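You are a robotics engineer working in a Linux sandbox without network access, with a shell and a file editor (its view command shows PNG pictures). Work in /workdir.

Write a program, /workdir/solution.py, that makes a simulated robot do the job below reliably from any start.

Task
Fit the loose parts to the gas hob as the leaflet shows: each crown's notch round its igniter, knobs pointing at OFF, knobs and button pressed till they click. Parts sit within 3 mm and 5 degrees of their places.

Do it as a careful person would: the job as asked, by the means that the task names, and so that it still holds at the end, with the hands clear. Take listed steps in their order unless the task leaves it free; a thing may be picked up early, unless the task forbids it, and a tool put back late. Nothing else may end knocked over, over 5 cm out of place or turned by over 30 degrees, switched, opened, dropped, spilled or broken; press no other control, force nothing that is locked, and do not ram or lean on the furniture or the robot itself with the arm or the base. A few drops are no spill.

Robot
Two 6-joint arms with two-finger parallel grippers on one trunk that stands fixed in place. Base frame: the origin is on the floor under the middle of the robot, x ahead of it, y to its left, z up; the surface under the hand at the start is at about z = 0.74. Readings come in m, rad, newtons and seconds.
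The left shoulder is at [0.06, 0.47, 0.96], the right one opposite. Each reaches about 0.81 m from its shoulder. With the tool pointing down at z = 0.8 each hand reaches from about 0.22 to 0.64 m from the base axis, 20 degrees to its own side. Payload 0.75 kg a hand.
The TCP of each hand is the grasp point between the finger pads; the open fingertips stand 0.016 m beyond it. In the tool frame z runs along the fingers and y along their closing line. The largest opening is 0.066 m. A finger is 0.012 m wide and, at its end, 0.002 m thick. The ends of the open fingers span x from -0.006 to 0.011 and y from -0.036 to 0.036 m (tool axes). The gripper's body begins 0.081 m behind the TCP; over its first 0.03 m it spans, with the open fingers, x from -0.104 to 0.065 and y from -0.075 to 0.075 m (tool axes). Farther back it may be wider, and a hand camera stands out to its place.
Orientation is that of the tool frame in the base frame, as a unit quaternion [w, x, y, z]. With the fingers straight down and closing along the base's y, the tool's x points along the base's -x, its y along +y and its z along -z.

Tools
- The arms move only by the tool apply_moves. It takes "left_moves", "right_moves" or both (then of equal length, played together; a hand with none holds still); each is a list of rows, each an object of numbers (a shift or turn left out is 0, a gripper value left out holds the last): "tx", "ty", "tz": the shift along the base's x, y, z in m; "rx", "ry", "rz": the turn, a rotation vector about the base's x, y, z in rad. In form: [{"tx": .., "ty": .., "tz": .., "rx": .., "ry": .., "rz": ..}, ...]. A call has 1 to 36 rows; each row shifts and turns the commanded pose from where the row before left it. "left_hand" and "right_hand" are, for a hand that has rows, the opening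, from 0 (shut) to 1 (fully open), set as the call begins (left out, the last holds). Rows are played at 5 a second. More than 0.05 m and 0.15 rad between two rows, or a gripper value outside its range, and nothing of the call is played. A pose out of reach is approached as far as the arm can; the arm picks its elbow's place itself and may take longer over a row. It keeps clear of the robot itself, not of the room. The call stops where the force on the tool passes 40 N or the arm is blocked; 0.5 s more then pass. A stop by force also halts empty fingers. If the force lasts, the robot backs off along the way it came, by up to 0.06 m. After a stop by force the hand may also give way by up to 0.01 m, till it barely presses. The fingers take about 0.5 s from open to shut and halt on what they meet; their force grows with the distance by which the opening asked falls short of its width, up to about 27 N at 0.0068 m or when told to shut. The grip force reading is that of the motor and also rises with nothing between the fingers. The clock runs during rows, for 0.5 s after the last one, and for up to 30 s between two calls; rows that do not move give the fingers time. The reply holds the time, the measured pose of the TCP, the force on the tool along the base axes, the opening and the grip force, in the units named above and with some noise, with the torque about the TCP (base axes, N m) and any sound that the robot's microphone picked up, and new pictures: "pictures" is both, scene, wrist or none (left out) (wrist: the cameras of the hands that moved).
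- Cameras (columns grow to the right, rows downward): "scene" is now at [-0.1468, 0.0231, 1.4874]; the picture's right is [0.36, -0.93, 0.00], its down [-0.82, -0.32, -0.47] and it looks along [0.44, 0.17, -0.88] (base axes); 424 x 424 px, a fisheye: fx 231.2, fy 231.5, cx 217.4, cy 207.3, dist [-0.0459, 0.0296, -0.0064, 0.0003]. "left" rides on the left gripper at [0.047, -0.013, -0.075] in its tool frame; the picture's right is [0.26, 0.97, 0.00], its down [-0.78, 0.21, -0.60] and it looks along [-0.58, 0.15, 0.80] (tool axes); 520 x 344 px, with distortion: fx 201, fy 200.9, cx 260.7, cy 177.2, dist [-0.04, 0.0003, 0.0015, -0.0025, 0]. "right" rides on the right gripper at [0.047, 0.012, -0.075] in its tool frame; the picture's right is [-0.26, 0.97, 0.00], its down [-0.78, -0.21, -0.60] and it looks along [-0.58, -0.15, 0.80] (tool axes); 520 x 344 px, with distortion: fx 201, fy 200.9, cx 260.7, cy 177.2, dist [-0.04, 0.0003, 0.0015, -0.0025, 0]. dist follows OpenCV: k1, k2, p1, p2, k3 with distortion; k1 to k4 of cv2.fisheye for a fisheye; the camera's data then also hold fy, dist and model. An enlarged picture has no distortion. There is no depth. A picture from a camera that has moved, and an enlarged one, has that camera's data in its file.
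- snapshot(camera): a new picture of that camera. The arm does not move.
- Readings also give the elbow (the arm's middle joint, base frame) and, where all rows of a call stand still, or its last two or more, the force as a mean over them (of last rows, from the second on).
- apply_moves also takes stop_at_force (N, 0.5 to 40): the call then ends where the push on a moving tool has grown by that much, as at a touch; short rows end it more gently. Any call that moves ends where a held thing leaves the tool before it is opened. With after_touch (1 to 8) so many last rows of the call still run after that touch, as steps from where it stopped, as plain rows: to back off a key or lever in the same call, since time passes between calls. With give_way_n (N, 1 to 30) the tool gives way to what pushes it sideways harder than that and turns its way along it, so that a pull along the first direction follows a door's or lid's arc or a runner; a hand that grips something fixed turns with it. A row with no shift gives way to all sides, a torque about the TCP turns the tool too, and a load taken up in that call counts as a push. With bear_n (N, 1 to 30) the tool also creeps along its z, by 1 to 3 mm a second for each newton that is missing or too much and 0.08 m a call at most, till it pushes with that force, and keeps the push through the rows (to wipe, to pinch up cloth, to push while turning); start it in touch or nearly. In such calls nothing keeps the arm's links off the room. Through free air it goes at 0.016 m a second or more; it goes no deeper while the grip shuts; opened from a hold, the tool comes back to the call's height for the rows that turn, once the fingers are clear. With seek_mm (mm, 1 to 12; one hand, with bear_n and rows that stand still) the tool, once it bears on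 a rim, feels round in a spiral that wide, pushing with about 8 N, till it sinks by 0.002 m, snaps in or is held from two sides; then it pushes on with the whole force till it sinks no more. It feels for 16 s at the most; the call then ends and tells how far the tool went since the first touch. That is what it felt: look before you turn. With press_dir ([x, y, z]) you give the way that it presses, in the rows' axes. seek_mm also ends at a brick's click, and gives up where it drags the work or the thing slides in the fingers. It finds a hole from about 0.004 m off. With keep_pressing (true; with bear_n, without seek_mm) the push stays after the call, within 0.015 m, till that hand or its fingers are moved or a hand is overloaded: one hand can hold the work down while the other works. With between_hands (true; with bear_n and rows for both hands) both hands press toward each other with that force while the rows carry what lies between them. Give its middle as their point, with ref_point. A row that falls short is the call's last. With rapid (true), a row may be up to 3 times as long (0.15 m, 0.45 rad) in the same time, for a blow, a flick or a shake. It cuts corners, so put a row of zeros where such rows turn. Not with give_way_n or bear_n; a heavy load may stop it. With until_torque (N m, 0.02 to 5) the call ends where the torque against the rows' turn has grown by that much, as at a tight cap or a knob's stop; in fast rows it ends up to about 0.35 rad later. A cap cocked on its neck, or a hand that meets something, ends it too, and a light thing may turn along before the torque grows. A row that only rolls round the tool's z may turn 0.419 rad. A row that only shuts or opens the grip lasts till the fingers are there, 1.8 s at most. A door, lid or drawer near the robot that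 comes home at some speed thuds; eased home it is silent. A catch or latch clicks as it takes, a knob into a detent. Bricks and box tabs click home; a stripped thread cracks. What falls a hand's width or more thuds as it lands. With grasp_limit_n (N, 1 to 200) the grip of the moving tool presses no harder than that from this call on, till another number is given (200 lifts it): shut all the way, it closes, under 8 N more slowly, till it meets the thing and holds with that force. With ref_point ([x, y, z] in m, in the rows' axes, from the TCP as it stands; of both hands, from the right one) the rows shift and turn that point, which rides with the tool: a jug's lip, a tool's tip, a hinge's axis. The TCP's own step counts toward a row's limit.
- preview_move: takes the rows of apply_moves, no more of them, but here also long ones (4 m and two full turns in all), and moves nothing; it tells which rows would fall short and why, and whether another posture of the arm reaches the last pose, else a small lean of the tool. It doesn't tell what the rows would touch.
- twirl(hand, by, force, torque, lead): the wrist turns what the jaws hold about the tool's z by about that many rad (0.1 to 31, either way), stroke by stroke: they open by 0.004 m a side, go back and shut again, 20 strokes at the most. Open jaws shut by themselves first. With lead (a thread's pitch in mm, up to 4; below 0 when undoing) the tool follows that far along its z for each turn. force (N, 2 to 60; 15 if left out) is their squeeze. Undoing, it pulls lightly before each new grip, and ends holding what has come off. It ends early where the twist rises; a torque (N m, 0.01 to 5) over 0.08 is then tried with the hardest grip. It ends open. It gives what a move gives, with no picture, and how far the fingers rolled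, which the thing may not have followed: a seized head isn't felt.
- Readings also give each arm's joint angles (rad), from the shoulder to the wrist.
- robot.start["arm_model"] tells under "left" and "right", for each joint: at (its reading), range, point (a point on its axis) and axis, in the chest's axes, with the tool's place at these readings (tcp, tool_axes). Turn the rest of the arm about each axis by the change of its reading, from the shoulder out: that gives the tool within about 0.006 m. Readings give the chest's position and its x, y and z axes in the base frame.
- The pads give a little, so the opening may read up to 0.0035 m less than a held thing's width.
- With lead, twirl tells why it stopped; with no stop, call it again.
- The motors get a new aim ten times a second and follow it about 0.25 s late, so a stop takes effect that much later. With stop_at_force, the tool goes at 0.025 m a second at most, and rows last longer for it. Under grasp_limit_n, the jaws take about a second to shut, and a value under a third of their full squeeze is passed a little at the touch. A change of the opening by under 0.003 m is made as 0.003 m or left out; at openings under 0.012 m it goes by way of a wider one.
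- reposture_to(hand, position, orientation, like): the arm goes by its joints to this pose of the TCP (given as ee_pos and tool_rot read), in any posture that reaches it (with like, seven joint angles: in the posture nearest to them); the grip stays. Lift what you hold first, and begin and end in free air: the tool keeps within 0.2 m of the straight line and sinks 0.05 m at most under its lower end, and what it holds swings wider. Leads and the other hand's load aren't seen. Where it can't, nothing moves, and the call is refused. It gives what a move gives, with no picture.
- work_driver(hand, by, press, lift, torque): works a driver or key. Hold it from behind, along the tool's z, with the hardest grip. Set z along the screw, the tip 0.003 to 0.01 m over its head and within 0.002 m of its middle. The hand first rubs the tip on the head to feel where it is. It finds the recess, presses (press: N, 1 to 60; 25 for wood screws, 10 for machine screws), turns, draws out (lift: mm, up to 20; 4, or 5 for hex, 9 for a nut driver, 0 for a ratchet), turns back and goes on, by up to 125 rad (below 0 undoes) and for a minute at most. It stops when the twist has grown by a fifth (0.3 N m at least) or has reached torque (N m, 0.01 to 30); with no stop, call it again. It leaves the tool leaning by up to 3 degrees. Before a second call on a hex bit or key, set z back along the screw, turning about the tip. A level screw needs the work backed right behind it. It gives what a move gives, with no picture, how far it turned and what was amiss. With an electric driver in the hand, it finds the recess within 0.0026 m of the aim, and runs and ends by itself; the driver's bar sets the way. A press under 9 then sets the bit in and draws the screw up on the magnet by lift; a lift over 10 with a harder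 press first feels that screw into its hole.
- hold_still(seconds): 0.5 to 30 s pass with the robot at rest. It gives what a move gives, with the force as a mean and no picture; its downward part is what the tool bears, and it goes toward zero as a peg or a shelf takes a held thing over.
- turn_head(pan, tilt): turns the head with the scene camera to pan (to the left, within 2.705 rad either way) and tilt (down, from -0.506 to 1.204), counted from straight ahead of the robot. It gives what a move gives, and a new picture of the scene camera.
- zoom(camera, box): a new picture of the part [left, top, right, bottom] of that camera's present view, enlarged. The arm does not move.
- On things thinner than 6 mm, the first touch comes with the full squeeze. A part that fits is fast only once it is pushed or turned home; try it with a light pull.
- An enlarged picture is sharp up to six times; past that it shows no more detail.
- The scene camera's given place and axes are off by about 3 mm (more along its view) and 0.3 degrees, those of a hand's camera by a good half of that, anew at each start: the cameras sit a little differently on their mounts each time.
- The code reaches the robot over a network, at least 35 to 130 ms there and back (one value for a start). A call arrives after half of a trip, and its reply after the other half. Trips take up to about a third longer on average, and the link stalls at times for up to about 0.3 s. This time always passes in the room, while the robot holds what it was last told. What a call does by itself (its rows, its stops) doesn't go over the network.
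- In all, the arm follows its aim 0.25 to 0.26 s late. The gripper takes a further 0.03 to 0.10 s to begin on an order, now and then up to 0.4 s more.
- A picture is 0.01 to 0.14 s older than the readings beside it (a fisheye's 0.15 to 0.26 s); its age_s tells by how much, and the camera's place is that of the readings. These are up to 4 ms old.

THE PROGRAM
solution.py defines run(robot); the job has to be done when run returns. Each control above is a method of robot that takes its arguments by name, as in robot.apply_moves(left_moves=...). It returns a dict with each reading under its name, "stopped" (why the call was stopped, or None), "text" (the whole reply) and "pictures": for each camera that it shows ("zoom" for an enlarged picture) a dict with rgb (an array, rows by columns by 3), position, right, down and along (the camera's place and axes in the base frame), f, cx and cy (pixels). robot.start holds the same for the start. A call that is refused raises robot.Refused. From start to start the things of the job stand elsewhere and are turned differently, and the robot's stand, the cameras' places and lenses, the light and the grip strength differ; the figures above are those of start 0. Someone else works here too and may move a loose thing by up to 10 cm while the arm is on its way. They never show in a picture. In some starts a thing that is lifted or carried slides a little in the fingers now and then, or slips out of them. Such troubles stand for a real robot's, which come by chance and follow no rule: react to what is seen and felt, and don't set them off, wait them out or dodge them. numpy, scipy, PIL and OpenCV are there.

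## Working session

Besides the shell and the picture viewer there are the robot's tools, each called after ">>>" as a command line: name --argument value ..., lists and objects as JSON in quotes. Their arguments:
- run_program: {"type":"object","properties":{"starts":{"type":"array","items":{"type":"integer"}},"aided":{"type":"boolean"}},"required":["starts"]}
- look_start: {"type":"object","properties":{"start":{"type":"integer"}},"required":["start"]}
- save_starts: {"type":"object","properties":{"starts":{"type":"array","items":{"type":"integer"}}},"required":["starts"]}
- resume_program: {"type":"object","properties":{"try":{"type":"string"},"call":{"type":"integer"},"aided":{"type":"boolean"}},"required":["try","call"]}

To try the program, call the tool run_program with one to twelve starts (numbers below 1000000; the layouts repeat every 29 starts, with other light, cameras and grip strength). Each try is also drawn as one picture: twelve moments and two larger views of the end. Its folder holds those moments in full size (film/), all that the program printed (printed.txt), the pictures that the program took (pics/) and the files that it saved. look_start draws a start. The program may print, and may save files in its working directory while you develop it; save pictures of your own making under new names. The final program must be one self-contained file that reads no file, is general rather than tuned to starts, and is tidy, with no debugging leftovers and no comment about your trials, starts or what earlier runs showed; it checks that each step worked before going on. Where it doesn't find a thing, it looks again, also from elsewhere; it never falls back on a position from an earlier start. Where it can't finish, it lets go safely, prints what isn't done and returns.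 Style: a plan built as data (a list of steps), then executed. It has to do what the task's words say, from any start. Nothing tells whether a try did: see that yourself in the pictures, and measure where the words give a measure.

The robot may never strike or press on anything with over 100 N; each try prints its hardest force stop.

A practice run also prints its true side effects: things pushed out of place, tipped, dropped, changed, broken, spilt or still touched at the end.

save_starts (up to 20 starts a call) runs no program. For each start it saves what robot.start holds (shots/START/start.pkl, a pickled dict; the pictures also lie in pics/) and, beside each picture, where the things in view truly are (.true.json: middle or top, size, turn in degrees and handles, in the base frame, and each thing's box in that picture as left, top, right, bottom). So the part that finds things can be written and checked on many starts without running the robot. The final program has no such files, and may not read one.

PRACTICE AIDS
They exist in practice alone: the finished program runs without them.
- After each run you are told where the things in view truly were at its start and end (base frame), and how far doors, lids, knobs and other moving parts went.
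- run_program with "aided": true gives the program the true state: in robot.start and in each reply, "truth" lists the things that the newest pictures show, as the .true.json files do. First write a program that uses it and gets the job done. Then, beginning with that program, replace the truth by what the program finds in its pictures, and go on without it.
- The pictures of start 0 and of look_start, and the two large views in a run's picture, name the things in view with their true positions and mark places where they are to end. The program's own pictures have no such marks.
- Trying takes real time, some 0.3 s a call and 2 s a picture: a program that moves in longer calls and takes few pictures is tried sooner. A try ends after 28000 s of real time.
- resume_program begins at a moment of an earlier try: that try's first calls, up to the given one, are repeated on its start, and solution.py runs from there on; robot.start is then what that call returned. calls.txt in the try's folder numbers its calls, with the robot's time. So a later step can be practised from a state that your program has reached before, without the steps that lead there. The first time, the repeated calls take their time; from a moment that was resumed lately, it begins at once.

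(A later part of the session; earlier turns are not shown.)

```bash
cd /workdir; cat src/i_room.py
```

```text
# --------------------------------------------------------------- the room

STAND_FRONT, STAND_TOP = 0.185, 0.83      # the plate that the arms stand on
TABLE_FRONT = 0.212
LEAFLET_HALF, LEAFLET_RUN, LEAFLET_HEIGHT = mm(210, 150, 265)
MAP_CORNER, MAP_CELLS, CELL = np.array([-0.1, -1.0]), (600, 1200), 2 * MM
# Grades of clearance: sideways and upward.
SIDE_ROOM, HEAD_ROOM = mm(2, 5, 10, 20), mm(1, 3, 7, 14)
STRAY_HEIGHT = 28 * MM                    # the widest clearance also passes over small parts that have been moved


def square(centre, half):
    return centre + half * np.array([[0, 0, 0], [1, 1, 0], [1, -1, 0], [-1, 1, 0], [-1, -1, 0]])


def find_leaflet(picture, hob):
    """The middle of the foot of the card that leans behind the hob, and how well the picture matches it."""
    corners = np.array([[x, side * LEAFLET_HALF, z] for x, side, z in
                        [(0, 1, 0), (LEAFLET_RUN, 1, LEAFLET_HEIGHT), (LEAFLET_RUN, -1, LEAFLET_HEIGHT), (0, -1, 0)]])
    shape = Shape()
    for start, end in zip(corners, np.roll(corners, -1, axis=0)):
        shape.line(start, end, unit((start + end) / 2 - corners.mean(axis=0)), step=8 * MM)
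    behind = hob @ pose([HOB_HALF[0] + 0.07, 0, -HOB_HEIGHT])
    doubt = np.diag(np.square(np.r_[mm(30, 80, 1), 0.2 * DEG, 0.2 * DEG, 5 * DEG]))
    fit = fit_shape([picture], shape, *picture.expect(behind, doubt), keep=16)
    return upright(picture.camera @ fit.place, TABLE), fit.matched


@dataclass
class Room:
    hob: np.ndarray
    leaflet: np.ndarray
    parts: list = field(default_factory=list)

    def floor(self, point):
        """The height of the table or of the hob's plate under a point."""
        local = carry(inverse(self.hob), point)
        half = HOB_HALF - OVERHANG * (local[..., 2:] < -HOB_HEIGHT / 2)
        return TABLE + HOB_HEIGHT * np.all(np.abs(local[..., :2]) < half, axis=-1)

    def plate_near(self, point):
        """The block of the plate round a point, in the hob's frame."""
        corners = carry(inverse(self.hob), point) * [1, 1, 0] + box((-60, 60), (-60, 60), (-3, 0))
        return np.c_[np.clip(corners[:, :2], -HOB_HALF, HOB_HALF), corners[:, 2]]

    def perches(self, point, reach):
        """The planes in which a part within reach of a point may perch on something or lean against the plate."""
        for level in np.unique(self.floor(square(point, reach))):
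            yield from (pose([*point[:2], level + rise]) for rise in mm(4, 18))
            yield from (pose([*point[:2], level + 15 * MM], about_z(yaw) @ about_y(slope))
                        for yaw in np.arange(6) * 60 * DEG for slope in (20 * DEG, 40 * DEG))
        near = carry(inverse(self.hob), point)[:2]
        for axis, side, slope in itertools.product((0, 1), (1, -1), np.array([20, 35, 50, 65, 80]) * DEG):
            edge = np.clip(near, -HOB_HALF, HOB_HALF)
            edge[axis] = side * HOB_HALF[axis]
            if norm(edge - near) < reach:
                yield self.hob @ pose([*edge, 0], turn(side * slope * np.cross(UP, np.eye(3)[axis])))

    def outward(self, point):
        """The direction in which the plate's nearest edge faces, and how far inside that edge the point lies."""
        local = carry(inverse(self.hob), point)[:2]
        axis = np.argmin(HOB_HALF - np.abs(local))
        return self.hob[:3, axis] * np.sign(local[axis]), HOB_HALF[axis] - abs(local[axis])

    def is_off_seats(self, place):
        return norm(carry(inverse(self.hob), place[:3, 3])[:2] - np.array(hob_posts())[:, :2]).min() > 12 * MM

    def stands(self, place):
        """Whether a part at this place stands flat on the table or on the bare plate."""
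        level = lean(place) < 4 * DEG and abs(place[2, 3] - self.floor(place[:3, 3])) < 4.5 * MM
        return level and self.is_off_seats(place)

    def way_out(self, part):
        """The shift that takes a part on the table out from under the plate's rim."""
        outward, depth = self.outward(part.top)
        under = part.top[2] < self.hob[2, 3] - 3 * MM and lean(part.place) < 15 * DEG
        return outward * max(depth + part.kind.radius + 2 * MM, 0) * under

    def admits(self, part):
        """Whether a part can lie where it seems to: borne by something, and not where another part is."""
        def doubles(other):
            shift = part.place[:3, 3] - other.place[:3, 3]
            apart = norm(shift[:2]) / (part.kind.radius + other.kind.radius)
            if self.stands(part.place) and self.stands(other.place):
                return apart < 0.7 and abs(shift[2]) < HOB_HEIGHT / 2
            return type(other.kind.proper) is type(part.kind.proper) and apart < 0.3

        corners = np.vstack(part.kind.blocks)
        borne = Terrain(self, without=part).depths(part.place, corners, 0).max() > -7 * MM
        sunk = carry(part.place, corners)[:, 2].min() < self.floor(part.place[:3, 3]) - 8 * MM and lean(part.place) < 8 * DEG
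        bare_burner = part.kind is not part.kind.proper and not self.is_off_seats(part.place)
        taken = any(doubles(other) for other in self.parts if other is not part)
        return part.place[0, 3] > TABLE_FRONT and borne and not (sunk or bare_burner or taken)


class Terrain:
    """The heights of everything that a hand has to keep clear of."""

    def __init__(self, room, without=None):
        heights = np.full(MAP_CELLS, TABLE, np.float32)
        corners = np.c_[HOB_HALF * [[1, 1], [-1, 1], [-1, -1], [1, -1]], np.zeros(4)]
        cv2.fillConvexPoly(heights, np.int32(self.cells(carry(room.hob, corners))[:, ::-1]), room.hob[2, 3])
        posts = [(room.hob, post) for post in hob_posts()]
        posts += [(p.place, post) for p in room.parts if p is not without for post in p.kind.posts]
        tops = [(carry(place, [x, y, height]) + radius * np.sin(lean(place)) * UP, radius)
                for place, (x, y, radius, height) in posts]
        for top, radius in sorted(tops, key=lambda item: item[0][2]):
            cv2.circle(heights, tuple(int(c) for c in self.cells(top)[::-1]), round(radius / CELL), top[2], -1)
        x, y = (MAP_CORNER[k] + CELL * np.arange(MAP_CELLS[k]) for k in (0, 1))
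        plane = carry(inverse(room.leaflet), np.stack(np.broadcast_arrays(x[:, None], y, TABLE), axis=-1))
        ramp = np.clip((plane[..., 0] + 6 * MM) / LEAFLET_RUN, 0, 1.05) * LEAFLET_HEIGHT
        heights = np.maximum(heights, np.float32(TABLE + ramp * (np.abs(plane[..., 1]) < LEAFLET_HALF + 6 * MM)))
        heights[x < STAND_FRONT] = STAND_TOP
        sizes = 2 * np.rint(SIDE_ROOM / CELL).astype(int) + 1
        self.heights = np.array([cv2.dilate(heights, cv2.getStructuringElement(cv2.MORPH_ELLIPSE, (n, n))) + up
                                 for n, up in zip(sizes, HEAD_ROOM)])
        self.heights[-1] = np.maximum(self.heights[-1], TABLE + STRAY_HEIGHT)

    @staticmethod
    def cells(points):
        return np.clip(np.rint((points[..., :2] - MAP_CORNER) / CELL).astype(int), 0, np.array(MAP_CELLS) - 1)

    def depths(self, places, points, grades):
        """How deep points, carried by each of the places, lie in the clearance of these grades."""
        points = points @ np.swapaxes(places[..., :3, :3], -1, -2) + places[..., None, :3, 3]
        cells = self.cells(points)
        return self.heights[grades, cells[..., 0], cells[..., 1]] - points[..., 2]


# --------------------------------------------------------- choosing grasps

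RELAY_COST, HIGHEST_COST = 1.5, 30
SAG_MARGIN = np.array([0, 0.1, 0, 0, 0, 0])   # the arm's weight takes the shoulder right up to its limit
SIGHT = unit(np.array([-0.3, 0.0, 1.0]))      # a line of sight past the fingers, in the tool's axes


@dataclass
class Leg:
    """One pick and place: the arm, its grasp in the part's frame, and where the part goes."""
    arm: Arm
    part: Part
    grasp: np.ndarray
    goal: np.ndarray
    final: bool
    cost: float
    result: Part = None       # of a toppled part: how it comes to rest


def posture_costs(arm, tools):
    """How awkward these tool poses are for an arm; infinite where it can't take them."""
    joints, reach = arm.joints_for(tools.reshape(-1, 4, 4))
    limits = arm.kinematics.limits
    spare = (np.minimum(joints - limits[:, 0], limits[:, 1] - joints) + SAG_MARGIN).min(axis=1)
    spare = np.minimum(spare, np.minimum(joints[:, 4] - 0.15, 2.1 - np.abs(joints[:, 3])))
    cost = 4 * np.exp(-np.maximum(reach, 0) / 0.02) + np.exp(-np.maximum(spare, 0) / 0.2)
    cost += 0.1 * joints[:, 3] ** 2 + 0.02 * joints[:, 5] ** 2
    return np.where((reach > 0.004) & (spare > 0.12), cost, np.inf).reshape(tools.shape[:-2])


def hand_costs(arm, tools, terrain, opening):
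    """The cost of working at these tool poses: the posture, the slant and the want of room."""
    raised = tools.copy()
    raised[..., 2, 3] += 0.035
    cost = np.maximum(posture_costs(arm, tools), posture_costs(arm, raised) - 0.5) + 2 * (1 - tools[..., 2, 2] ** 2)
    within = np.isfinite(cost)
    points, grades = hand_points(opening)
    tight = terrain.depths(tools[within], points, grades).max(axis=-1)
    crowded = np.clip(terrain.depths(tools[within], points, grades + 1) / 0.01, 0, 1).sum(axis=-1)
    cost[within] += np.where(tight > 0, 6 + tight / MM, 0) + 0.06 * crowded
    return cost


def grasp_costs(arm, kind, place, terrain, opening):
    """The cost of each of a kind's grasps on a part at this place."""
    off_centre = norm((kind.grasps @ np.r_[PAD, 1])[..., :2])
    return hand_costs(arm, place @ kind.grasps, terrain, opening) + (off_centre / 0.05) ** 6


def free_spots(room, kind, terrain, near):
    """Free places on the table or on the plate, those first that lie nearest to all of the points."""
    x, y = np.meshgrid(np.arange(kind.radius - 0.2, 0.14, 0.02), np.arange(-0.58, 0.59, 0.02))
    spots = carry(room.hob, np.c_[x.ravel(), y.ravel(), np.zeros(x.size)])
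    spots[:, 2] = room.floor(spots)
    footprint = np.vstack([drum(radius, 0, 0) for radius in np.linspace(0, kind.radius / MM + 4, 5)])
    places = np.array([pose(spot) for spot in spots])
    free = terrain.depths(places, footprint, 2).max(axis=-1) < HEAD_ROOM[2] + 2 * MM
    free &= np.all(room.floor(spots[:, None] + 1.3 * footprint) == spots[:, 2:], axis=1)
    return places[free][np.argsort(norm(spots[free][:, None] - near).max(axis=1))]


def choose_leg(arms, room, part, seat, misses=(), direct=True):
    """The first leg of the cheapest way to the seat, straight there or by way of a free spot.

    Misses are the arms and tool poses with which the part wasn't got.
    """
    kind, terrain = part.kind, Terrain(room, without=part)
    turns, any_turn = kind.turns(), kind.period < 2 * np.pi
    picks, seats, legs = {}, {}, []
    for arm in arms:
        picks[arm] = grasp_costs(arm, kind, part.place, terrain, kind.approach)
        for tool in [tool for other, tool in misses if other is arm and norm(gap(tool, part.place)[:3]) < 0.08]:
            picks[arm] += np.exp(2 * (np.sum((part.place @ kind.grasps * tool)[..., :3, :3], axis=(2, 3)) - 3))
        cost = 2 * grasp_costs(arm, kind, seat, terrain, kind.release)
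        seats[arm] = np.broadcast_to(cost.min(axis=0), cost.shape) if any_turn else cost
        total = picks[arm] + seats[arm] + (0 if direct else np.inf)
        k, tilt = np.unravel_index(np.argmin(total), total.shape)
        goal = turned(seat, turns[np.argmin(cost[:, tilt])] - turns[k] if any_turn else 0.0)
        legs.append(Leg(arm, part, kind.grasps[k, tilt], goal, True, total[k, tilt]))
    if min(leg.cost for leg in legs) > RELAY_COST + 0.5:
        sums = (np.arange(len(turns))[:, None] + np.arange(len(turns))) % len(turns)
        shared = free_spots(room, kind, terrain, [arm.kinematics.shoulder for arm in arms])[:40]
        for place in [*shared, *free_spots(room, kind, terrain, [part.place[:3, 3], seat[:3, 3]])[:40:4]]:
            there = {arm: grasp_costs(arm, kind, place, terrain, kind.approach)[sums] for arm in arms}
            onward = np.min([(there[arm] + seats[arm]).min(axis=(1, 2)) for arm in arms], axis=0)
            for arm in arms:
                total = there[arm] + picks[arm] + onward[:, None, None] + RELAY_COST
                i, k, tilt = np.unravel_index(np.argmin(total), total.shape)
                legs.append(Leg(arm, part, kind.grasps[k, tilt], turned(place, turns[i]), False, total[i, k, tilt]))
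    return min(legs, key=lambda leg: leg.cost)


def choose_tipping(arms, room, part):
    """The leg that tips a toppled part into its next stance, or first lays it where this is easier."""
    kind, terrain, legs = part.kind, Terrain(room, without=part), []
    spots = free_spots(room, kind, terrain, [part.place[:3, 3]])[::3]
    places = np.array([turned(place, yaw) for place in spots for yaw in np.arange(12) * 30 * DEG])
    away = norm(places[:, None, :3, 3] - part.place[:3, 3])

    def costs_at(goals, grasps):
        return {arm: np.stack([hand_costs(arm, goals @ grasp, terrain, kind.release) for grasp in grasps], axis=1)
                for arm in arms}

    tips, lays = costs_at(places @ kind.tipped, kind.grasps[0]), costs_at(places, kind.grasps[0])
    if kind.next_stance is not kind.proper:
        again = costs_at(places, kind.next_stance.grasps[0, :1])
        tips = {arm: tips[arm] + again[arm] for arm in arms}
    onward = RELAY_COST + np.min([(lays[arm] + tips[arm].min(axis=0)).min(axis=1, keepdims=True) for arm in arms], axis=0)
    for arm in arms:
        picks = grasp_costs(arm, kind, part.place, terrain, kind.approach)
        for stance, goals, costs in ((kind.next_stance, places @ kind.tipped, tips[arm]), (kind, places, lays[arm] + onward)):
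            total = costs + picks.min(axis=0) + away
            i, tilt = np.unravel_index(np.argmin(total), total.shape)
            k = np.argmin(picks[:, tilt])
            result = Part(stance, places[i], turn_known=not stance.period)
            goal = turned(goals[i], -kind.turns()[k])
            legs.append(Leg(arm, part, kind.grasps[k, tilt], goal, False, total[i, tilt], result))
    return min(legs, key=lambda leg: leg.cost)


def choose_grasp(arms, room, part, places, opening):
    """The arm and the grasp that do best at all of these places of a part."""
    terrain = Terrain(room, without=part)
    costs = np.array([sum(grasp_costs(arm, part.kind, place, terrain, opening) for place in places) for arm in arms])
    which, k, tilt = np.unravel_index(np.argmin(costs), costs.shape)
    return Leg(arms[which], part, part.kind.grasps[k, tilt], places[-1], True, costs.min())


def viewpoints(arm, terrain, point, distance, facing):
    """Costs and tool poses from which the camera sees a point from this far, each from a new side.

    The best one lies in the direction facing from it.
    """
    rotations = np.array([tool_rotation(yaw, tilt) for yaw in np.arange(24) * 15 * DEG for tilt in TILTS])
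    sights = rotations @ SIGHT
    eyes = point - distance * sights
    tools = np.array([pose(eye - rotation @ arm.mount[:3, 3], rotation) for eye, rotation in zip(eyes, rotations)])
    cost = posture_costs(arm, tools) + 0.1 * np.abs(arm.joints_for(tools)[0][:, 5])
    cost += 1.5 * np.arccos(np.clip(-sights @ facing, -1, 1))
    cost[terrain.depths(tools, hand_points(WIDEST)[0], 3).max(axis=-1) > -0.01] = np.inf
    views = []
    while len(views) < 3 and np.isfinite(cost.min()):
        best = np.argmin(cost)
        views.append((cost[best], tools[best]))
        cost[norm(rotations[:, :, 0] - rotations[best, :, 0]) < 0.9] = np.inf
    return views
```

```bash
cd /workdir; cat src/l_find.py
```

```text
# --------------------------------------------------------- finding things

# Doubts about the hob's place: as a rule, and at worst.
EXACT = np.zeros((6, 6))
JOLTED = spread(2 * MM, 0.2 * DEG, 0.6 * DEG)
# Doubts about a part that stands flat, that is seen from afar, that may lean a little, or a lot.
FLAT = spread(4 * MM, 0.7 * DEG, 10 * DEG, 0.8 * MM)
AFAR = spread(4 * MM, 0.7 * DEG, 3 * DEG, 3 * MM)
LOOSE = spread(4 * MM, 8 * DEG, 5 * DEG)
LEANING = spread(4 * MM, 20 * DEG, 5 * DEG)
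HEAD_DIRECTIONS = [(0.35, 0.85), (0.6, 0.75), (0.0, 0.75), (0.35, 1.05)]
# Patches that cover the table and the hob, in the hob's frame.
TABLE_PATCHES = list(itertools.product((-0.12, 0.04, 0.19), (-0.33, -0.48, -0.63, 0.38, 0.58)))
HOB_PATCHES = list(itertools.product((-0.1, 0.1), (-0.12, 0.12)))
PATCH = 0.14


class Finder(Mover):
    """Keeps track of the room with the cameras."""

    def __init__(self, robot):
        super().__init__(robot)
        self.head = None          # a picture of the head's present view
        self.head_error = None    # the correction of its camera's place
        self.lost_at = None       # where a part was last, till it has been looked for

    def find_hob(self):
        for least, (pan, tilt) in itertools.product((0.55, 0.0), HEAD_DIRECTIONS):
            self.head = Picture(self.link.call("turn_head", pan=pan, tilt=tilt)["pictures"]["scene"])
            found = search(self.head, HOB_SHAPE, 2 * MM, pose([0.45, 0.2, TABLE + HOB_HEIGHT]), 0.35,
                           np.arange(-20, 21, 4) * DEG, 4 * MM)
            for _, place in found[:2]:
                close = self.link.picture("scene", self.head.frame(carry(place, HOB_SHAPE.rows[:, :3]), 5))
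                fit = fit_shape([close], HOB_SHAPE, *close.expect(place, spread(6 * MM, DEG)))
                if fit.matched > 0.4:
                    hob = upright(close.camera @ fit.place, TABLE + HOB_HEIGHT)
                    self.head_error = hob @ inverse(close.camera @ fit.place)
                    self.head.camera = self.head_error @ self.head.camera
                    leaflet, matched = find_leaflet(self.head, hob)
                    if matched >= least:
                        self.room = Room(hob, leaflet)
                        return
                    break
        raise Trouble("the hob is not to be seen")

    def locate_hand(self, arm, pictures, keep=3):
        """Corrects an arm's readings by the hob, as these pictures show it; tells whether they do."""
        for picture, part in itertools.product(pictures, self.room.parts):
            picture.cover(part.kind.blocks, inverse(picture.camera) @ part.place)
        fit = fit_shape(pictures, HOB_SHAPE, *arm.expect(pictures[0], self.room.hob, JOLTED), keep=keep)
        fit = refine(pictures, HOB_SHAPE, fit.place, *arm.expect(pictures[0], self.room.hob, EXACT), (2, 1.5))
        if fit.matched < 0.45 or fit.count < 12:
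            return False
        arm.learn(pictures, self.room.hob, EXACT, fit)
        return True

    def calibrate(self, arm):
        """Learns the errors of an arm's readings from three views of the hob, the first of them from high up."""
        toward = self.room.hob[:2, 3] - arm.kinematics.shoulder[:2]
        yaw, radius = np.arctan2(toward[1], toward[0]), np.clip(norm(toward) - 0.15, 0.25, 0.52)
        good = 0
        for height, swing, tilt, farther in ((1.02, 0, 0, 0), (0.93, 0.6, 0, 0), (0.93, -0.3, 0.4, 0.08),
                                             (1.0, 0.3, 0.3, 0.04), (0.97, -0.5, 0, 0), (0.95, 0, 0.2, 0.04)):
            below = arm.kinematics.shoulder + about_z(yaw)[:, 0] * (radius + farther)
            self.travel(arm, pose([*below[:2], height if good else 1.02], tool_rotation(yaw + swing, tilt)))
            if arm.mount_matched < 0.8:
                arm.fit_mount(self.link.picture(arm.name))
            good += self.locate_hand(arm, [arm.look()], keep=8)
            if good == 3:
                return
        if not good:
            raise Trouble(f"the {arm.name} camera doesn't find the hob")

    # One part

    def place_by_hob(self, arm, part, close, fit):
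        """Takes a part's place from its fit in a close picture and, near the hob, from the hob round it."""
        part.place = close.camera @ fit.place
        if np.all(np.abs(carry(inverse(self.room.hob), part.place[:3, 3])[:2]) < HOB_HALF + 0.04):
            self.locate_hand(arm, [arm.look(), close])
            part.place = close.camera @ fit.place

    def close_look(self, arm, part):
        """An enlarged picture of a part, in which what stands higher is masked."""
        close = arm.look(part.surroundings)
        for other in self.room.parts:
            if other.top[2] > part.top[2] + 5 * MM:
                close.cover(other.kind.blocks, inverse(close.camera) @ other.place)
        if self.room.way_out(part).any():
            close.cover([self.room.plate_near(part.top)], inverse(close.camera) @ self.room.hob)
        return close

    def measure_capped(self, arm, crown, cap):
        close = self.close_look(arm, cap)
        over, _ = cap.kind.fit(close, *arm.expect(close, cap.place, LOOSE), 8)
        seat = inverse(close.camera) @ self.room.hob @ crown.step.seat
        fit = fit_under_cap(close, crown.kind, seat, cap.kind, over.place)
        if over.matched < TRACKED or fit.matched < TRACKED:
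            return False
        self.place_by_hob(arm, crown, close, fit)
        return True

    def measure(self, arm, part, keep=3):
        """Fits a part in a close picture; tells whether it lies about where it was."""
        for cap in part.step.covers(self.room) if part.step in CROWN_STEPS else []:
            return self.measure_capped(arm, part, cap)
        kind, close = part.kind, self.close_look(arm, part)
        if self.room.stands(part.place):
            place = upright(part.place, self.room.floor(part.place[:3, 3]))
            expected, covariance = arm.expect(close, place, FLAT)
            fit, marked = kind.fit(close, expected, covariance, keep, part.turn_known)
            if kind.is_there(close, fit):
                place = turned(place, heading(inverse(expected) @ fit.place))
                part.place = upright(arm.learn([close], place, FLAT, fit), place[2, 3])
                part.turn_known |= marked
                return True
        places = [part.place]
        if part.step and part.step.is_near(self.room, part):
            seat = self.room.hob @ part.step.seat
            places.append(turned(seat, heading(inverse(seat) @ part.place)))
        fits = [kind.fit(close, *arm.expect(close, place, LOOSE), 2 * keep + 2, part.turn_known) for place in places]
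        if all(fit.matched < CERTAIN for fit, _ in fits):
            fit, marked = kind.fit(close, *arm.expect(close, part.place, LEANING), 16, part.turn_known)
            fits += [(fit, marked)] if fit.matched > CERTAIN else []
        fit, marked = max(fits, key=lambda found: found[0].count)
        if not kind.is_there(close, fit):
            return False
        self.place_by_hob(arm, part, close, fit)
        part.turn_known |= marked
        return True

    def sights(self, part, slant=0.0):
        """Measures a part from one side after another, and yields whenever it has been seen."""
        facing = about_y(-slant) @ unit(part.place[:3, 2] + self.room.way_out(part) / (40 * MM))
        for arm in self.views(part.top, 0.135 + part.kind.radius, 3, facing):
            if self.measure(arm, part):
                yield part

    def examine(self, part):
        """Looks at a part till its turn shows; tells whether it is there at all."""
        seen = False
        for _ in self.sights(part):
            seen = True
            if part.turn_known:
                break
        return seen

    def lose(self, part):
        """Forgets a part that isn't where it was, so that it will be looked for."""
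        self.room.parts.remove(part)
        self.lost_at = part.place[:3, 3]
        raise Trouble(f"the {part.kind.name} isn't where it was")

    def give_up(self, part):
        """Passes over a part that no hand can get at, so that another one will be looked for."""
        part.given_up, part.step = True, None
        self.lost_at = part.place[:3, 3]
        raise Trouble(f"no hand can get at the {part.kind.name}")

    # Missing parts

    def missing(self):
        known = [part.kind.proper for part in self.room.parts if not part.given_up]
        return [kind for kind in KINDS if known.count(kind) < sum(step.kind is kind for step in STEPS)]

    def patch(self, x, y):
        centre = carry(self.room.hob, [x, y, 0])
        return np.r_[centre[:2], self.room.floor(centre)]

    def scan(self, picture, centre):
        """What looks like missing parts that lie flat in a patch."""
        sightings = []
        for kind, floor in itertools.product(self.missing(), np.unique(self.room.floor(square(centre, PATCH)))):
            for stance in [kind] if self.lost_at is None else [kind, *kind.toppled]:
                sightings += [(matched, part)
                              for matched, part in spot(picture, stance, [pose([*centre[:2], floor])], PATCH, AFAR)
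                              if self.room.floor(part.place[:3, 3]) == floor]
        return sightings

    def scan_askew(self, picture, centre):
        """What looks like missing parts that perch on something in a patch, or lean against something."""
        for part in self.room.parts:
            if self.room.is_off_seats(part.place):
                picture.cover(part.kind.blocks, inverse(picture.camera) @ part.place)
        floors = [floor for floor in self.room.perches(centre, PATCH)
                  if floor[:3, 2] @ unit(picture.camera[:3, 3] - floor[:3, 3]) > 0.65]
        stances = [stance for kind in self.missing() for stance in [kind, *kind.toppled] if stance.may_lean]
        return [sighting for stance in stances for sighting in spot(picture, stance, floors, PATCH, LOOSE, 4)]

    def scan_by_head(self, patches):
        self.park()
        sightings = []
        for centre in itertools.starmap(self.patch, patches):
            box = self.head.frame(square(centre, PATCH), 0)
            if box:
                close = self.link.picture("scene", box)
                close.camera = self.head_error @ close.camera
                sightings += self.scan(close, centre)
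        return sightings

    def searches(self):
        """Sightings of missing parts, view by view: where one was lost, from the head, and all over the table."""
        if self.lost_at is not None:
            centre = np.r_[self.lost_at[:2], self.room.floor(self.lost_at)]
            slanted = unit(UP + self.room.outward(centre)[0])
            for facing in [UP, *(about_z(yaw * DEG) @ slanted for yaw in (0, 60, -60, 180))]:
                for arm in self.views(centre, 0.25, 1, facing):
                    picture = arm.look()
                    yield self.scan(picture, centre)
                    yield self.scan_askew(picture, centre)
            yield self.scan_by_head(TABLE_PATCHES + HOB_PATCHES)
        for slant, (x, y) in itertools.product((0.0, 0.4), TABLE_PATCHES + HOB_PATCHES):
            centre = self.patch(x, y)
            for arm in self.views(centre, 0.25, 1, about_y(-slant) @ UP):
                picture = arm.look(square(centre, 0.9 * PATCH))
                yield self.scan(picture, centre)
                yield self.scan_askew(picture, centre) if slant else []

    def adopt(self, sightings, trusted=False):
        """Adds the best sightings to the room, as far as parts are missing and a close look bears them out."""
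        for _, part in sorted(sightings, key=lambda sighting: -sighting[0]):
            if part.kind.proper in self.missing() and self.room.admits(part):
                self.room.parts.append(part)
                if not trusted and not (self.examine(part) and self.room.admits(part)):
                    self.room.parts.remove(part)

    def find(self, count):
        """Searches till this many parts are known, or nowhere is left to look."""
        for sightings in self.searches() if len(self.room.parts) < count else []:
            self.adopt(sightings)
            if len(self.room.parts) >= count:
                break
        self.lost_at = None

    def survey(self):
        self.park()
        self.find_hob()
        self.adopt(self.scan_by_head(TABLE_PATCHES), trusted=True)
        for arm in self.arms[::-1]:
            self.calibrate(arm)
        self.find(len(STEPS))
```

```bash
cd /workdir; cat dev/hook.py | head -120; cat dev/lg.sh; sh dev/lg.sh 029_start72 450 470 XXXX 260
```

```text
# ---- debug hooks (never part of the final program)
import pickle, time, functools, traceback
np.set_printoptions(precision=4, suppress=True, linewidth=200)
_log = open('log.txt', 'w'); _st = dict(n=0, calls=0, pic=0, t0=time.time(), job=None, depth=0, truth=[], thob=None)
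def LOG(*a): print('%4d' % _st['calls'], ' ' * _st['depth'], *a, file=_log, flush=True)
def md(g): return '[' + ' '.join('%.1f' % v for v in np.asarray(g) * [1e3, 1e3, 1e3, 57.3, 57.3, 57.3][:len(g)]) + ']'
def _dump(p):
    d = {k: v for k, v in p.__dict__.items() if k not in ('rgb', '_blurred', 'hidden')}; d['hidden'] = np.packbits(p.hidden); return d
def _wrap(owner, name, after=None, before=None):
    f = getattr(owner, name) if not isinstance(owner, dict) else owner.get(name)
    if f is None: return
    def g(*a, **k):
        pre = before(*a, **k) if before else None
        _st['depth'] += 1
        try: r = f(*a, **k)
        except Trouble:
            _st['insettle'] = _st['inpart'] = _st['inspot'] = False; raise
        finally: _st['depth'] -= 1
        if after: after(r, pre, *a, **k)
        return r
    if isinstance(owner, dict): owner[name] = g
    else: setattr(owner, name, g)
def _note_truth(r):
    t = r.get('truth')
    if t is None: return
    if isinstance(t, dict): t = t.get('things', [x for v in t.values() if isinstance(v, list) for x in v])
    _st['truth'] = t
    for x in t:
        if x['name'] == 'gas hob' and _st['thob'] is None: _st['thob'] = np.array(x['centre'])
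def _call(r, pre, self, name, **k):
    _st['calls'] += 1
    if _st['calls'] > _st.get('limit', 1500): raise RuntimeError('call limit')
    if r.get('stopped'): LOG('STOPPED', name, r['stopped'])
    for line in r.get('text', '').split('\n'):
        if any(w in line.lower() for w in ('heard', 'short')): LOG('TEXT', line[:220])
    if name in ('zoom', 'snapshot', 'turn_head'): _note_truth(r)
_wrap(Link, 'call', _call)
_TN = {'small crown': ('small burner crown', -90), 'medium crown': ('medium burner crown', -90), 'small cap': ('small burner cap', 0), 'medium cap': ('medium burner cap', 0), 'pan support': ('pan support', 45), 'knob': ('hob knob', 90), 'spark button': ('spark button cap', 0)}
def _vs(job, part):
    """believed middle (hob frame, z absolute) and its error against the truth"""
    rel = inverse(job.room.hob) @ part.place; mid = carry(rel, part.kind.height / 2 * UP); mid[2] += job.room.hob[2, 3]
    s = 'at %s yaw %.1f tilt %.1f' % (md(mid), heading(rel) / DEG, lean(rel) / DEG)
    name, off = _TN[part.kind.proper.name]; s = type(part.kind).__name__ + ' ' + s if part.kind.proper is not part.kind else s
    T = [t for t in _st['truth'] if t['name'] == name]
    if not T or _st['thob'] is None: return s
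    P = [np.array(t['centre']) - _st['thob'] * [1, 1, 0] for t in T]; k = np.argmin(norm(np.array(P) - mid)); t = T[k]
    dy = wrap(heading(rel) - (t['yaw'] + off) * DEG, part.kind.period) / DEG if part.kind.period else 0
    return s + ' TRUE %s yaw %.0f tilt %.0f ERR %s %.1f' % (md(P[k]), wrap((t['yaw'] + off) * DEG) / DEG, t['tilt'], md(mid - P[k]), dy)
def _pic(r, pre, self, camera, box=None):
    r.number = _st['calls']; r.name = camera if box is None else 'zoom'
_wrap(Link, 'picture', _pic)
_fits = open('fits.pkl', 'wb')
def _sname(shape):
    if shape is HOB_SHAPE: return 'hob'
    for k in KINDS + [t for k in KINDS for t in k.toppled]:
        if shape is k.shape or shape is k.outline: return k.name + ('' if k.proper is k else ' ' + type(k).__name__)
    return 'other'
def _rec(pics, shape, fit, e, c, note=''):
    if not hasattr(pics[0], 'number'): return
    pickle.dump(dict(pics=[_dump(p) for p in pics], shape=_sname(shape), rows=shape.rows if _sname(shape) == 'other' else None, solids=shape.solids, place=fit.place, e=e, c=c, matched=fit.matched, count=fit.count, note=note, call=_st['calls'], truth=_st['truth']), _fits); _fits.flush()
    R = np.kron(np.eye(2), pics[0].camera[:3, :3])
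    LOG('fit', pics[0].number, _sname(shape), 'm%.2f n%.0f' % (fit.matched, fit.count), md(R @ gap(e, fit.place)), note)
def _fs(r, pre, pics, shape, e, c, *a, **k):
    if not _st.get('inpart'): _rec(pics, shape, r, e, c)
_wrap(globals(), 'fit_shape', _fs)
_wrap(globals(), 'fit_under_cap', lambda r, pre, pic, kind, *a: _rec([pic], kind.shape, r, r.place, np.eye(6), 'capped'))
_wrap(Kind, 'turn_by_mark', lambda r, *a: _st.update(mark=r[1]))
def _fp0(*a, **k): _st['inpart'] = True; _st['mark'] = 0
def _fp(r, pre, kind, pic, e, c, *a, **k):
    _st['inpart'] = False
    if not _st.get('inspot') or kind.looks_right(pic, *r): _rec([pic], kind.shape, r[0], e, c, 'mark %.2f' % _st['mark'] + ' spot' * bool(_st.get('inspot')))
_wrap(Kind, 'fit', _fp, _fp0); _wrap(OnSide, 'fit', _fp, _fp0)
_wrap(globals(), 'spot', lambda *a, **k: _st.update(inspot=False), lambda *a, **k: _st.update(inspot=True))
def _mv(r, pre, self, tool, *a, **k):
    LOG('settle' if isinstance(r, bool) else 'line', r if isinstance(r, bool) else '', md(gap(tool, self.tool)), 'F', self.wrench[:3].round(0), 'n', _st['calls'] - pre) if (isinstance(r, bool) or not _st.get('insettle')) else None
    if isinstance(r, bool): _st['insettle'] = False
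def _se0(*a, **k): _st['insettle'] = True; return _st['calls']
_wrap(Arm, 'settle', _mv, _se0); _wrap(Arm, 'line', _mv, lambda *a, **k: _st['calls'])
_wrap(Arm, 'grip', lambda r, pre, self, o, **k: LOG('grip %.1f -> %.1f' % (o * 1e3, self.opening * 1e3), md(gap(pre, self.tool))), lambda self, *a, **k: self.tool)
_wrap(Arm, 'push', lambda r, pre, self, p, f: LOG('push', f, md(gap(pre, self.tool)), self.wrench[:3].round(0)), lambda self, *a, **k: self.tool)
_wrap(Arm, 'feel_for_hole', lambda r, pre, self, *a: LOG('SEEK', md(gap(pre, self.tool)), self.wrench[:3].round(0)), lambda self, *a, **k: self.tool)
def _rel(job, p): return md(np.r_[(inverse(job.room.hob) @ p)[:3, 3], turn_of(p[:3, :3])])
_wrap(Job, 'cross', lambda r, pre, self, arm, goal, *a, **k: LOG('cross', arm.name, goal[:3, 3].round(3), 'miss', md(gap(goal, arm.tool))))
def _leg(self, leg, *a):
    t = leg.part.place @ leg.grasp
    LOG('LEG', leg.arm.name, leg.part.kind.name, 'from', _rel(self, leg.part.place), 'to', _rel(self, leg.goal), 'final' if leg.final else 'relay', 'cost %.1f tilt %.0f' % (leg.cost, np.arccos(min(1, -t[2, 2])) / DEG), 'q', leg.arm.joints_for(t)[0].round(2))
_wrap(Job, 'approach', None, _leg)
_wrap(Job, 'do', lambda r, pre, self, step: LOG('END', step.name, step in self.done, '%.0fs' % (time.time() - _st['t0'])), lambda self, step: LOG('STEP', step.name))
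def _prep(r, pre, self):
    LOG('HOB', self.room.hob[:3, 3], '%.2f' % (heading(self.room.hob) / DEG), _st['thob'], 'leaflet', _rel(self, self.room.leaflet), [(a.errors[:9].round(3), round(a.mount_matched, 2)) for a in self.arms])
    for p in self.room.parts: LOG('part', p.kind.name, _rel(self, p.place), p.turn_known)
_wrap(Job, 'survey', _prep, lambda self: _note_truth(self.link.robot.start))
def _in0(*a, **k): _st['insettle'] = True
def _steer(r, pre, self, point, target, **k):
    _st['insettle'] = False
    LOG('steer', md(carry(self.tool, point) - target), 'dz %.1f' % (1e3 * (target[2] - pre)), 'F', self.wrench[:3].round(0))
_wrap(Arm, 'steer', _steer, lambda self, point, *a, **k: (_in0(), carry(self.tool, point)[2])[1])
_wrap(Job, 'measure', lambda r, pre, self, arm, part, *a, **k: LOG('MEASURE', part.kind.name, r, part.turn_known, _vs(self, part)))
_wrap(Job, 'measure_held', lambda r, pre, self: LOG('HELD', self.held.part.kind.name, 'slid', md(gap(pre, self.held.grip)), _vs(self, self.held.part)), lambda self: self.held.grip)
_wrap(Job, 'insert', lambda r, pre, self, step, goal: LOG('INSERTED', step.name, r, md(gap(goal, self.held.part.place))))
_wrap(Job, 'remedy', lambda r, pre, self, step, part: LOG('CHECK', step.name, ('ok' if not r else 'press' if r == self.press_home else 'REMEDY'), md(np.r_[step.offset(self.room, part)[0], step.offset(self.room, part)[1:]]), _vs(self, part).partition('TRUE')[2]))
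for _n in ('twist', 'press_home', 'put_aside', 'find', 'uncover'): _wrap(Job, _n, None, lambda *a, _n=_n, **k: LOG('ACT', _n))
_wrap(Job, 'adopt', lambda r, pre, self, s, **k: LOG('ADOPT', len(s), 'sightings ->', [(p.kind.name, _rel(self, p.place)) for p in self.room.parts if p not in pre] if not k else len(self.room.parts)), lambda self, *a, **k: list(self.room.parts))
_scans = open('scans.pkl', 'wb')
def _scan(self, pic, centre):
    pickle.dump(dict(pic=_dump(pic), centre=centre, hob=self.room.hob, leaflet=self.room.leaflet, missing=[k.name for k in self.missing()], parts=[(_sname(p.kind.shape), p.place) for p in self.room.parts], truth=_st['truth'], thob=_st['thob'], lost=self.lost_at), _scans); _scans.flush()
_wrap(Job, 'scan', None, _scan)
_Tr = Trouble.__init__
def _tr(self, *a): _Tr(self, *a); LOG('TROUBLE', *a)
Trouble.__init__ = _tr
_run = run
def run(robot):
    try: _run(robot)
    except Exception: LOG('CRASH', traceback.format_exc()); raise
    LOG('FINISHED %.0fs' % (time.time() - _st['t0']), 'clock', robot.hold_still(seconds=0.5)['clock'])
#!/bin/sh
# lg.sh RUN from to [grep -v pattern]
awk -v a=$2 -v b=$3 '$1>=a && $1<=b' /workdir/runs/$1/log.txt | grep -Ev "${4:-^$}" | sed -E 's/ +/ /g' | cut -c1-${5:-175}
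 450 line [-0.1 1.0 -0.9 0.0 0.3 -0.3] F [ 4. 6. -8.] n 1
 450 LEG left medium cap from [-149.0 -300.0 -45.5 0.0 0.0 105.0] to [88.0 -135.0 18.0 0.0 0.0 105.1] final cost 0.8 tilt 8 q [1.11 0.78 1.41 0.02 0.81 0.07]
 451 cross right [ 0.27 -0.47 1.08] miss [2.9 4.3 8.3 -1.4 0.4 1.0]
 452 cross left [0.293 0.007 0.823] miss [-0.3 2.3 -6.9 1.1 0.6 -0.4]
 453 fit 453 medium cap m0.75 n124 [-0.4 2.1 -1.5 0.3 0.2 -0.0] mark 0.00
 453 fit 453 toppled medium cap Upturned m0.59 n117 [0.3 -0.1 -0.6 -0.7 -0.1 0.0] 
 453 MEASURE medium cap True True at [-149.4 -298.1 746.0] yaw 104.9 tilt 0.0 TRUE [-150.0 -299.0 746.0] yaw 85 tilt 0 ERR [0.6 0.9 0.0] 0.0
 456 settle True [0.7 -0.1 -2.8 0.3 -0.1 0.4] F [ 4. -8. -7.] n 3
 457 fit 457 medium cap m0.79 n131 [0.1 0.1 -1.0 0.2 -0.0 0.0] mark 0.00
 457 fit 457 toppled medium cap Upturned m0.59 n116 [0.3 -0.0 -0.4 -0.8 -0.0 -0.0] 
 457 MEASURE medium cap True True at [-149.3 -298.0 746.0] yaw 104.9 tilt 0.0 TRUE [-150.0 -299.0 746.0] yaw 85 tilt 0 ERR [0.7 1.0 0.0] 0.0
 458 settle True [-0.5 0.0 1.2 -0.4 -0.1 0.1] F [ 2. -5. 2.] n 1
 459 steer [-3.2 5.2 -11.1] dz -6.2 F [-1. 3. 5.]
 460 steer [-2.3 4.7 -3.1] dz 0.0 F [-4. 7. 20.]
 461 steer [-1.5 3.9 0.1] dz 0.0 F [-7. 13. 28.]
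 462 steer [-0.6 2.6 0.2] dz 0.0 F [-11. 18. 33.]
 463 STOPPED apply_moves stopped in row 2 (left hand): the force on the tool passed its limit at 47 N (the readings are from after the stop); the commanded pose is now the measured one
 463 steer [-0.8 2.6 0.4] dz 0.0 F [ 1. -4. 4.]
 464 steer [-0.8 2.6 -1.0] dz 1.1 F [-3. 3. 5.]
 465 steer [1.0 -1.7 -0.3] dz 1.0 F [ 1. -4. -0.]
 466 steer [0.3 -1.0 -0.4] dz 0.3 F [-1. 1. -1.]
 467 grip 0.0 -> 60.5 [-0.3 1.0 0.0 0.4 0.0 0.1]
 468 line [-1.8 1.9 -8.1 0.7 0.5 -0.0] F [-0. 1. -9.] n 1
 469 cross left [0.533 0.167 0.862] miss [1.4 -0.9 1.0 -0.7 0.5 0.4]
 470 fit 470 medium cap m0.69 n98 [-0.2 0.7 -0.7 0.6 0.9 0.1] mark 0.00
```

```bash
cd /workdir; cat src/e_arm.py src/d_gripper.py; sed -n 1,140p src/g_parts.py
```

```text
# ------------------------------------------------------------- kinematics

TURNING = [0, 1, 3, 4, 5, 6]


class Kinematics:
    """A six-joint arm with a spherical wrist, from the robot's own description."""

    def __init__(self, model, chest):
        self.limits = np.array(model["range"])[TURNING]
        self.axes = unit(np.array(model["axis"], float)[TURNING])
        self.points = np.array(model["point"])[TURNING] + chest
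        self.tool = pose(np.array(model["tcp"]) + chest,
                         Rotation.from_matrix(np.array(model["tool_axes"]).T).as_matrix())
        self.tool, self.axes, self.points = self._chain(-np.array(model["at"])[TURNING])
        self.signs = np.sign(self.axes.sum(axis=1))
        self.shoulder = self.points[1]
        self.upper = (self.points[2] - self.shoulder)[[0, 2]]
        self.forearm = self.points[4, 2] - self.points[2, 2]
        self.hand = self.tool[2, 3] - self.points[4, 2]

    def _chain(self, joints):
        frame, axes, points = np.eye(4), [], []
        for axis, point, rotation in zip(self.axes, self.points, turn(self.axes * joints[:, None])):
            axes.append(frame[:3, :3] @ axis)
            points.append(carry(frame, point))
            frame = frame @ pose(point - rotation @ point, rotation)
        return frame @ self.tool, np.array(axes), np.array(points)

    def forward(self, joints):
        """The tool's pose and its Jacobian."""
        tool, axes, points = self._chain(joints)
        return tool, np.c_[np.cross(axes, tool[:3, 3] - points), axes].T

    def solve(self, tools):
        """Elbow-up joints for tool poses, and how much reach is left (below 0: too far)."""
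        rotations = tools[..., :3, :3] @ self.tool[:3, :3].T
        wrist = tools[..., :3, 3] - self.hand * rotations[..., 2] - self.shoulder
        waist = np.arctan2(wrist[..., 1], wrist[..., 0])
        upper, span = norm(self.upper), norm(wrist)
        cosine = (span ** 2 - upper ** 2 - self.forearm ** 2) / (2 * upper * self.forearm)
        bend = np.arccos(np.clip(cosine, -1, 1))
        slope = (np.arctan2(norm(wrist[..., :2]), wrist[..., 2])
                 - np.arctan2(self.forearm * np.sin(bend), upper + self.forearm * np.cos(bend)))
        offset = np.arctan2(*self.upper)
        forearm = Rotation.from_euler("ZY", np.stack([waist, slope + bend], axis=-1)).as_matrix()
        m = np.swapaxes(forearm, -1, -2) @ rotations
        joints = np.stack([waist, slope - offset, bend + offset,
                           np.arctan2(m[..., 1, 2], m[..., 0, 2]),
                           np.arccos(np.clip(m[..., 2, 2], -1, 1)),
                           np.arctan2(m[..., 2, 1], -m[..., 2, 0])], axis=-1)
        return joints * self.signs, upper + self.forearm - span


# ---------------------------------------------------------------- gripper

WIDEST = 0.066
DOWN = np.diag([-1.0, 1.0, -1.0])
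PAD = mm(3.5, 0, 8)       # the point between the finger pads that is put on a part's hold
TIP = mm(3.8, 0, 15.4)    # the middle of the shut fingers' end
TILTS = np.array([-30, -20, -10, 0, 8, 16, 24, 32, 40, 47]) * DEG
# Corners of one finger in the tool frame, with y counted from its tip's inner face.
TIP_FRONT = np.array([8.6, -0.1, 15.4]) * MM
TIP_BACK = np.array([-1.0, -0.1, 15.4]) * MM
TIP_OUTER = np.array([8.6, 2.3, 15.4]) * MM
SPINE = np.array([14.5, 15.0, -14.0]) * MM
HEEL = np.array([-18.6, 4.7, -34.0]) * MM
FINGER_BLOCKS = [
    np.array([TIP_FRONT, TIP_BACK, TIP_OUTER, [-0.001, 0.0023, 0.0154], [0.021, 0.005, -0.044],
              [0.021, 0.028, -0.044], [-0.027, 0.0055, -0.054], [-0.027, 0.028, -0.054]]),
    np.array([[x, y, z] for x, z in [(20, -37), (28, -42), (31, -50), (28, -58), (-27, -54), (-27, -62)]
              for y in (5.5, 29)]) * MM,
    np.array([[x, y, z] for x in (-22, 22) for y in (3, 31) for z in (-56, -74)]) * MM,
]


def tool_rotation(yaw, tilt=0.0):
    """Fingers down, leaning by tilt toward the direction yaw and closing across it."""
    return about_z(yaw) @ about_y(-tilt) @ DOWN


def on_finger(points, side, opening):
    return (np.asarray(points) + [0, opening / 2, 0]) * [1, side, 1]


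def finger_shape(opening):
    shape = Shape()
    for side in (1, -1):
        front, back, outer, spine, heel = on_finger(
            [TIP_FRONT, TIP_BACK, TIP_OUTER, SPINE, HEEL], side, opening)
        shape.line(0.9 * front + 0.1 * back, 0.1 * front + 0.9 * back, [0, -side, 1], DARK, step=MM)
        shape.line(0.95 * outer + 0.05 * spine, spine, [1, 0, 1], DARK, step=1.5 * MM)
        shape.line(0.97 * back + 0.03 * heel, heel, [0, -side, 0], DARK, step=2 * MM)
    return shape


def finger_blocks(opening):
    return [on_finger(block, side, opening) for side in (1, -1) for block in FINGER_BLOCKS]


def hand_points(opening):
    """Points that outline the hand in the tool frame, and the grade of clearance that each needs."""
    finger = []
    for z in (15.4, 11, 6, 0, -7, -15, -24, -34, -45, -57, -68):
        back = 15.4 - z
        across = (-32, 32) if z < -40 else (-2 - 0.37 * back, 9 + 0.22 * back)
        finger.append(box(across, (0, min(2.3 + 0.43 * back, 30)), (z, z), 4)[::4])
    fingers = [on_finger(np.vstack(finger), side, opening) for side in (1, -1)]
    body = [box((-22, 22), (-75, 0), (-70, -95), 4), box((-22, 22), (0, 75), (-70, -95), 4),
            box((35, 66), (-25, 25), (-69, -91), 4), box((-115, -40), (-24, 24), (-88, -135), 4),
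            box((-38, 38), (-38, 38), (-95, -230), 4)]
    points = np.vstack(fingers + body)
    return points, np.digitize(-points[:, 2], mm(5, 40))


# -------------------------------------------------------------- the parts
# A part's frame lies in the middle of its foot; x points to its notch, its pointer or one of its bars.

# How well a picture has to match a part that is expected there, and one that lies in an unlikely way.
TRACKED, CERTAIN = 0.42, 0.62


class Kind:
    """What is known of a kind of part. Lengths are given in mm."""

    period = 0.0          # the turn after which it looks the same; 0 for a round part
    pitch = 2 * np.pi     # the turn after which it looks the same but for its mark
    clear_mark = 0.4      # how clearly its mark has to show to be trusted
    clearer_mark = 0.0    # how much more clearly, if that goes against a known turn
    least_mark = 1.0      # and how much of it
    clicks = False
    may_lean = True       # whether it can come to rest aslant
    headings = [0.0]      # the turns in which it is searched for
    tipping = np.ptp(TILTS)   # how far it is tipped back when it has fallen over
    headroom = 0.0        # and how high its middle has to be for that at the least

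    def __init__(self, name, radius, height, level, width, hold):
        self.name = name
        self.proper, self.toppled = self, []      # the same part as it should stand, and as it shouldn't
        self.radius, self.height, self.level, self.width, self.hold = mm(radius, height, level, width, hold)
        self.approach, self.release = np.minimum(self.width + mm(20, 12), WIDEST)
        # The outline is the same all round. The mark tells the turn; gaps are edges that the mark leaves out.
        self.outline, self.mark, self.gaps, self.trim = Shape(), Shape(), Shape(), Shape()
        self.underside = Shape()
        self.plan = self.outline
        self.blocks = [drum(radius, 0, height)]
        self.posts = [np.r_[0, 0, self.radius, self.height]]

    @cached_property
    def shape(self):
        shape = Shape()
        for edges in (self.outline, self.mark, self.trim):
            shape.include(edges, np.eye(4))
        return shape

    @cached_property
    def grasps(self):
        """Tool poses in the part's frame, by their turn about the part and by their tilt."""
        tools = [pose(hold - rotation @ PAD, rotation) for hold, rotation in self.holds()]
        return np.array([[pose(rotation=about_z(yaw)) @ tool for tool in tools] for yaw in self.turns()])

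    def holds(self):
        return [(self.hold * UP, tool_rotation(0, tilt)) for tilt in TILTS]

    def turns(self):
        return np.arange(24) * 15 * DEG

    def span(self, grasp):
        """Its width between the fingers."""
        return self.width

    def colour(self, picture, place, radius):
        """The colour on a circle at the height of the part's top."""
        pixels = picture.pixels(carry(place, drum(radius / MM, self.height / MM, self.height / MM)))
        seen = picture.sample(pixels[None])[0][picture.shows(pixels)]
        return np.median(seen, axis=0) if len(seen) else np.full(3, np.nan)

    def stands_out(self, picture, place):
        """The colour of the part's top less that of what lies round it."""
        return self.colour(picture, place, 0.6 * self.radius) - self.colour(picture, place, 1.2 * self.radius + 4 * MM)

    def shows_bore(self, picture, place):
        return (self.colour(picture, place, MM) - self.colour(picture, place, 6.5 * MM))[0] < -0.3

    def fit(self, picture, expected, covariance, keep=0, turn_known=False):
        """The part's fit, and whether it bears out the turn; if it doesn't, the part keeps the expected one."""
        fit = fit_shape([picture], self.shape if turn_known else self.outline, expected, covariance, keep)
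        if not self.period:
            return fit, True
        change = heading(inverse(expected) @ fit.place)
        fit.place = turned(fit.place, wrap(change, self.pitch) - change)
        place, mark = self.turn_by_mark(picture, fit.place, turn_known)
        if mark < self.clear_mark:
            return fit, False
        expected = turned(expected, heading(inverse(expected) @ place))
        fits = [refine([picture], self.shape, turned(place, angle), expected, covariance, (5, 3, 2, 1.5))
                for angle in (0, -2.5 * DEG, 2.5 * DEG)]
        return max(fits, key=lambda fit: fit.count), True

    def turn_by_mark(self, picture, place, turn_known):
        """The part at this place in the camera's frame, turned to where its mark shows best; and how clearly."""
        eye = inverse(place)[:3, 3]
        marks = np.vstack([self.mark.rows, self.gaps.rows])
        weights = np.r_[self.mark.rows[:, 13], -self.gaps.rows[:, 13]]
        yaws = np.arange(-self.period / 2, self.period / 2, 1.5 * DEG)
        turns = turn(yaws[:, None] * UP).transpose(0, 2, 1)
        points, outward, facing = (marks[:, k:k + 3] @ turns for k in (0, 6, 9))
        inner, outer = (picture.pixels(carry(place, points + step * outward)) for step in mm(-1.3, 1.3))
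        seen = (picture.shows(inner) & picture.shows(outer) & (np.sum(facing * (eye - points), axis=-1) >= 0)
                & ~self.outline.hides(points.reshape(-1, 3), eye, 1.0 * MM).reshape(points.shape[:2]))
        clear = np.tanh(contrast(picture.sample(outer) - picture.sample(inner), marks[:, 12]) / 0.2)
        marking = 1.0 * (weights > 0)
        scores = (clear * seen) @ weights / np.maximum(seen @ marking, self.least_mark * marking.sum())
        scores -= self.clearer_mark * turn_known * (np.abs(yaws) > 9 * DEG)
        best = np.argmax(ndimage.uniform_filter1d(scores, 3, mode="wrap"))
        return turned(place, yaws[best]), scores[best]

    def is_there(self, picture, fit):
        """Whether a fit shows such a part where one is expected."""
        return fit.matched > TRACKED

    def looks_right(self, picture, fit, marked):
        """Whether a fit at a place where nothing was known shows such a part."""
        return fit.matched > 0.5 and marked


class Disc(Kind):
    """A flat part over a spigot."""

    sunk = 0.0            # how far below an upturned one a right one stands that shows the same rim

    def is_there(self, picture, fit):
        return fit.matched > TRACKED and not self.toppled[0].shows_spigot(picture, fit.place @ pose(self.sunk * UP))


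class Crown(Disc):
    period, pitch = 2 * np.pi, 15 * DEG
    clear_mark, clearer_mark = 0.45, 0.2
    tipping = 117 * DEG
    NOTCH = 11.1 * DEG

    def __init__(self, size, body):
        super().__init__(f"{size} crown", body + 7.5, 23, 22.5, 2 * body, 21.5)
        for radius, z, weight, facing in [(body - 1, 23, 1, (0, 0)), (body - 0.3, 22.4, 0.5, (1, 0.3)),
                                          (body - 11.1, 23, 1, (0, 0)), (body - 12.3, 21.7, 0.5, (-1, 0.3)),
                                          (body + 7.5, 9.1, 1, (0, 0)), (body + 7.5, 7.1, 0.3, (1, -0.3))]:
            self.outline.circle(mm(0, 0, z), radius * MM, ANY, weight, facing, step=2 * MM)
        self.outline.ring(mm(0, 0, 7), *mm(15, body - 0.5, body - 12.5))
        self.gaps.circle(mm(0, 0, 9.1), self.radius, ANY, 0.3, arc=(-0.7 * self.NOTCH, 0.7 * self.NOTCH))
        port, wall = Shape(), (1, 0, -0.3)
        for side, z in ((1, 21.9), (-1, 17.1)):
            axes = about_z(side * self.NOTCH)
            self.mark.line(axes @ mm(body + 1, 0, 11.5), axes @ mm(body + 6.5, 0, 9.4), -side * axes[:, 1], step=0.7 * MM)
            port.line(mm(body, 0.9 * side, 17.6), mm(body, 0.9 * side, 21.4), [0, side, 0], DARK, 0.5, wall)
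            port.line(mm(body, -0.6, z), mm(body, 0.6, z), side * UP, DARK, 0.2, wall)
```

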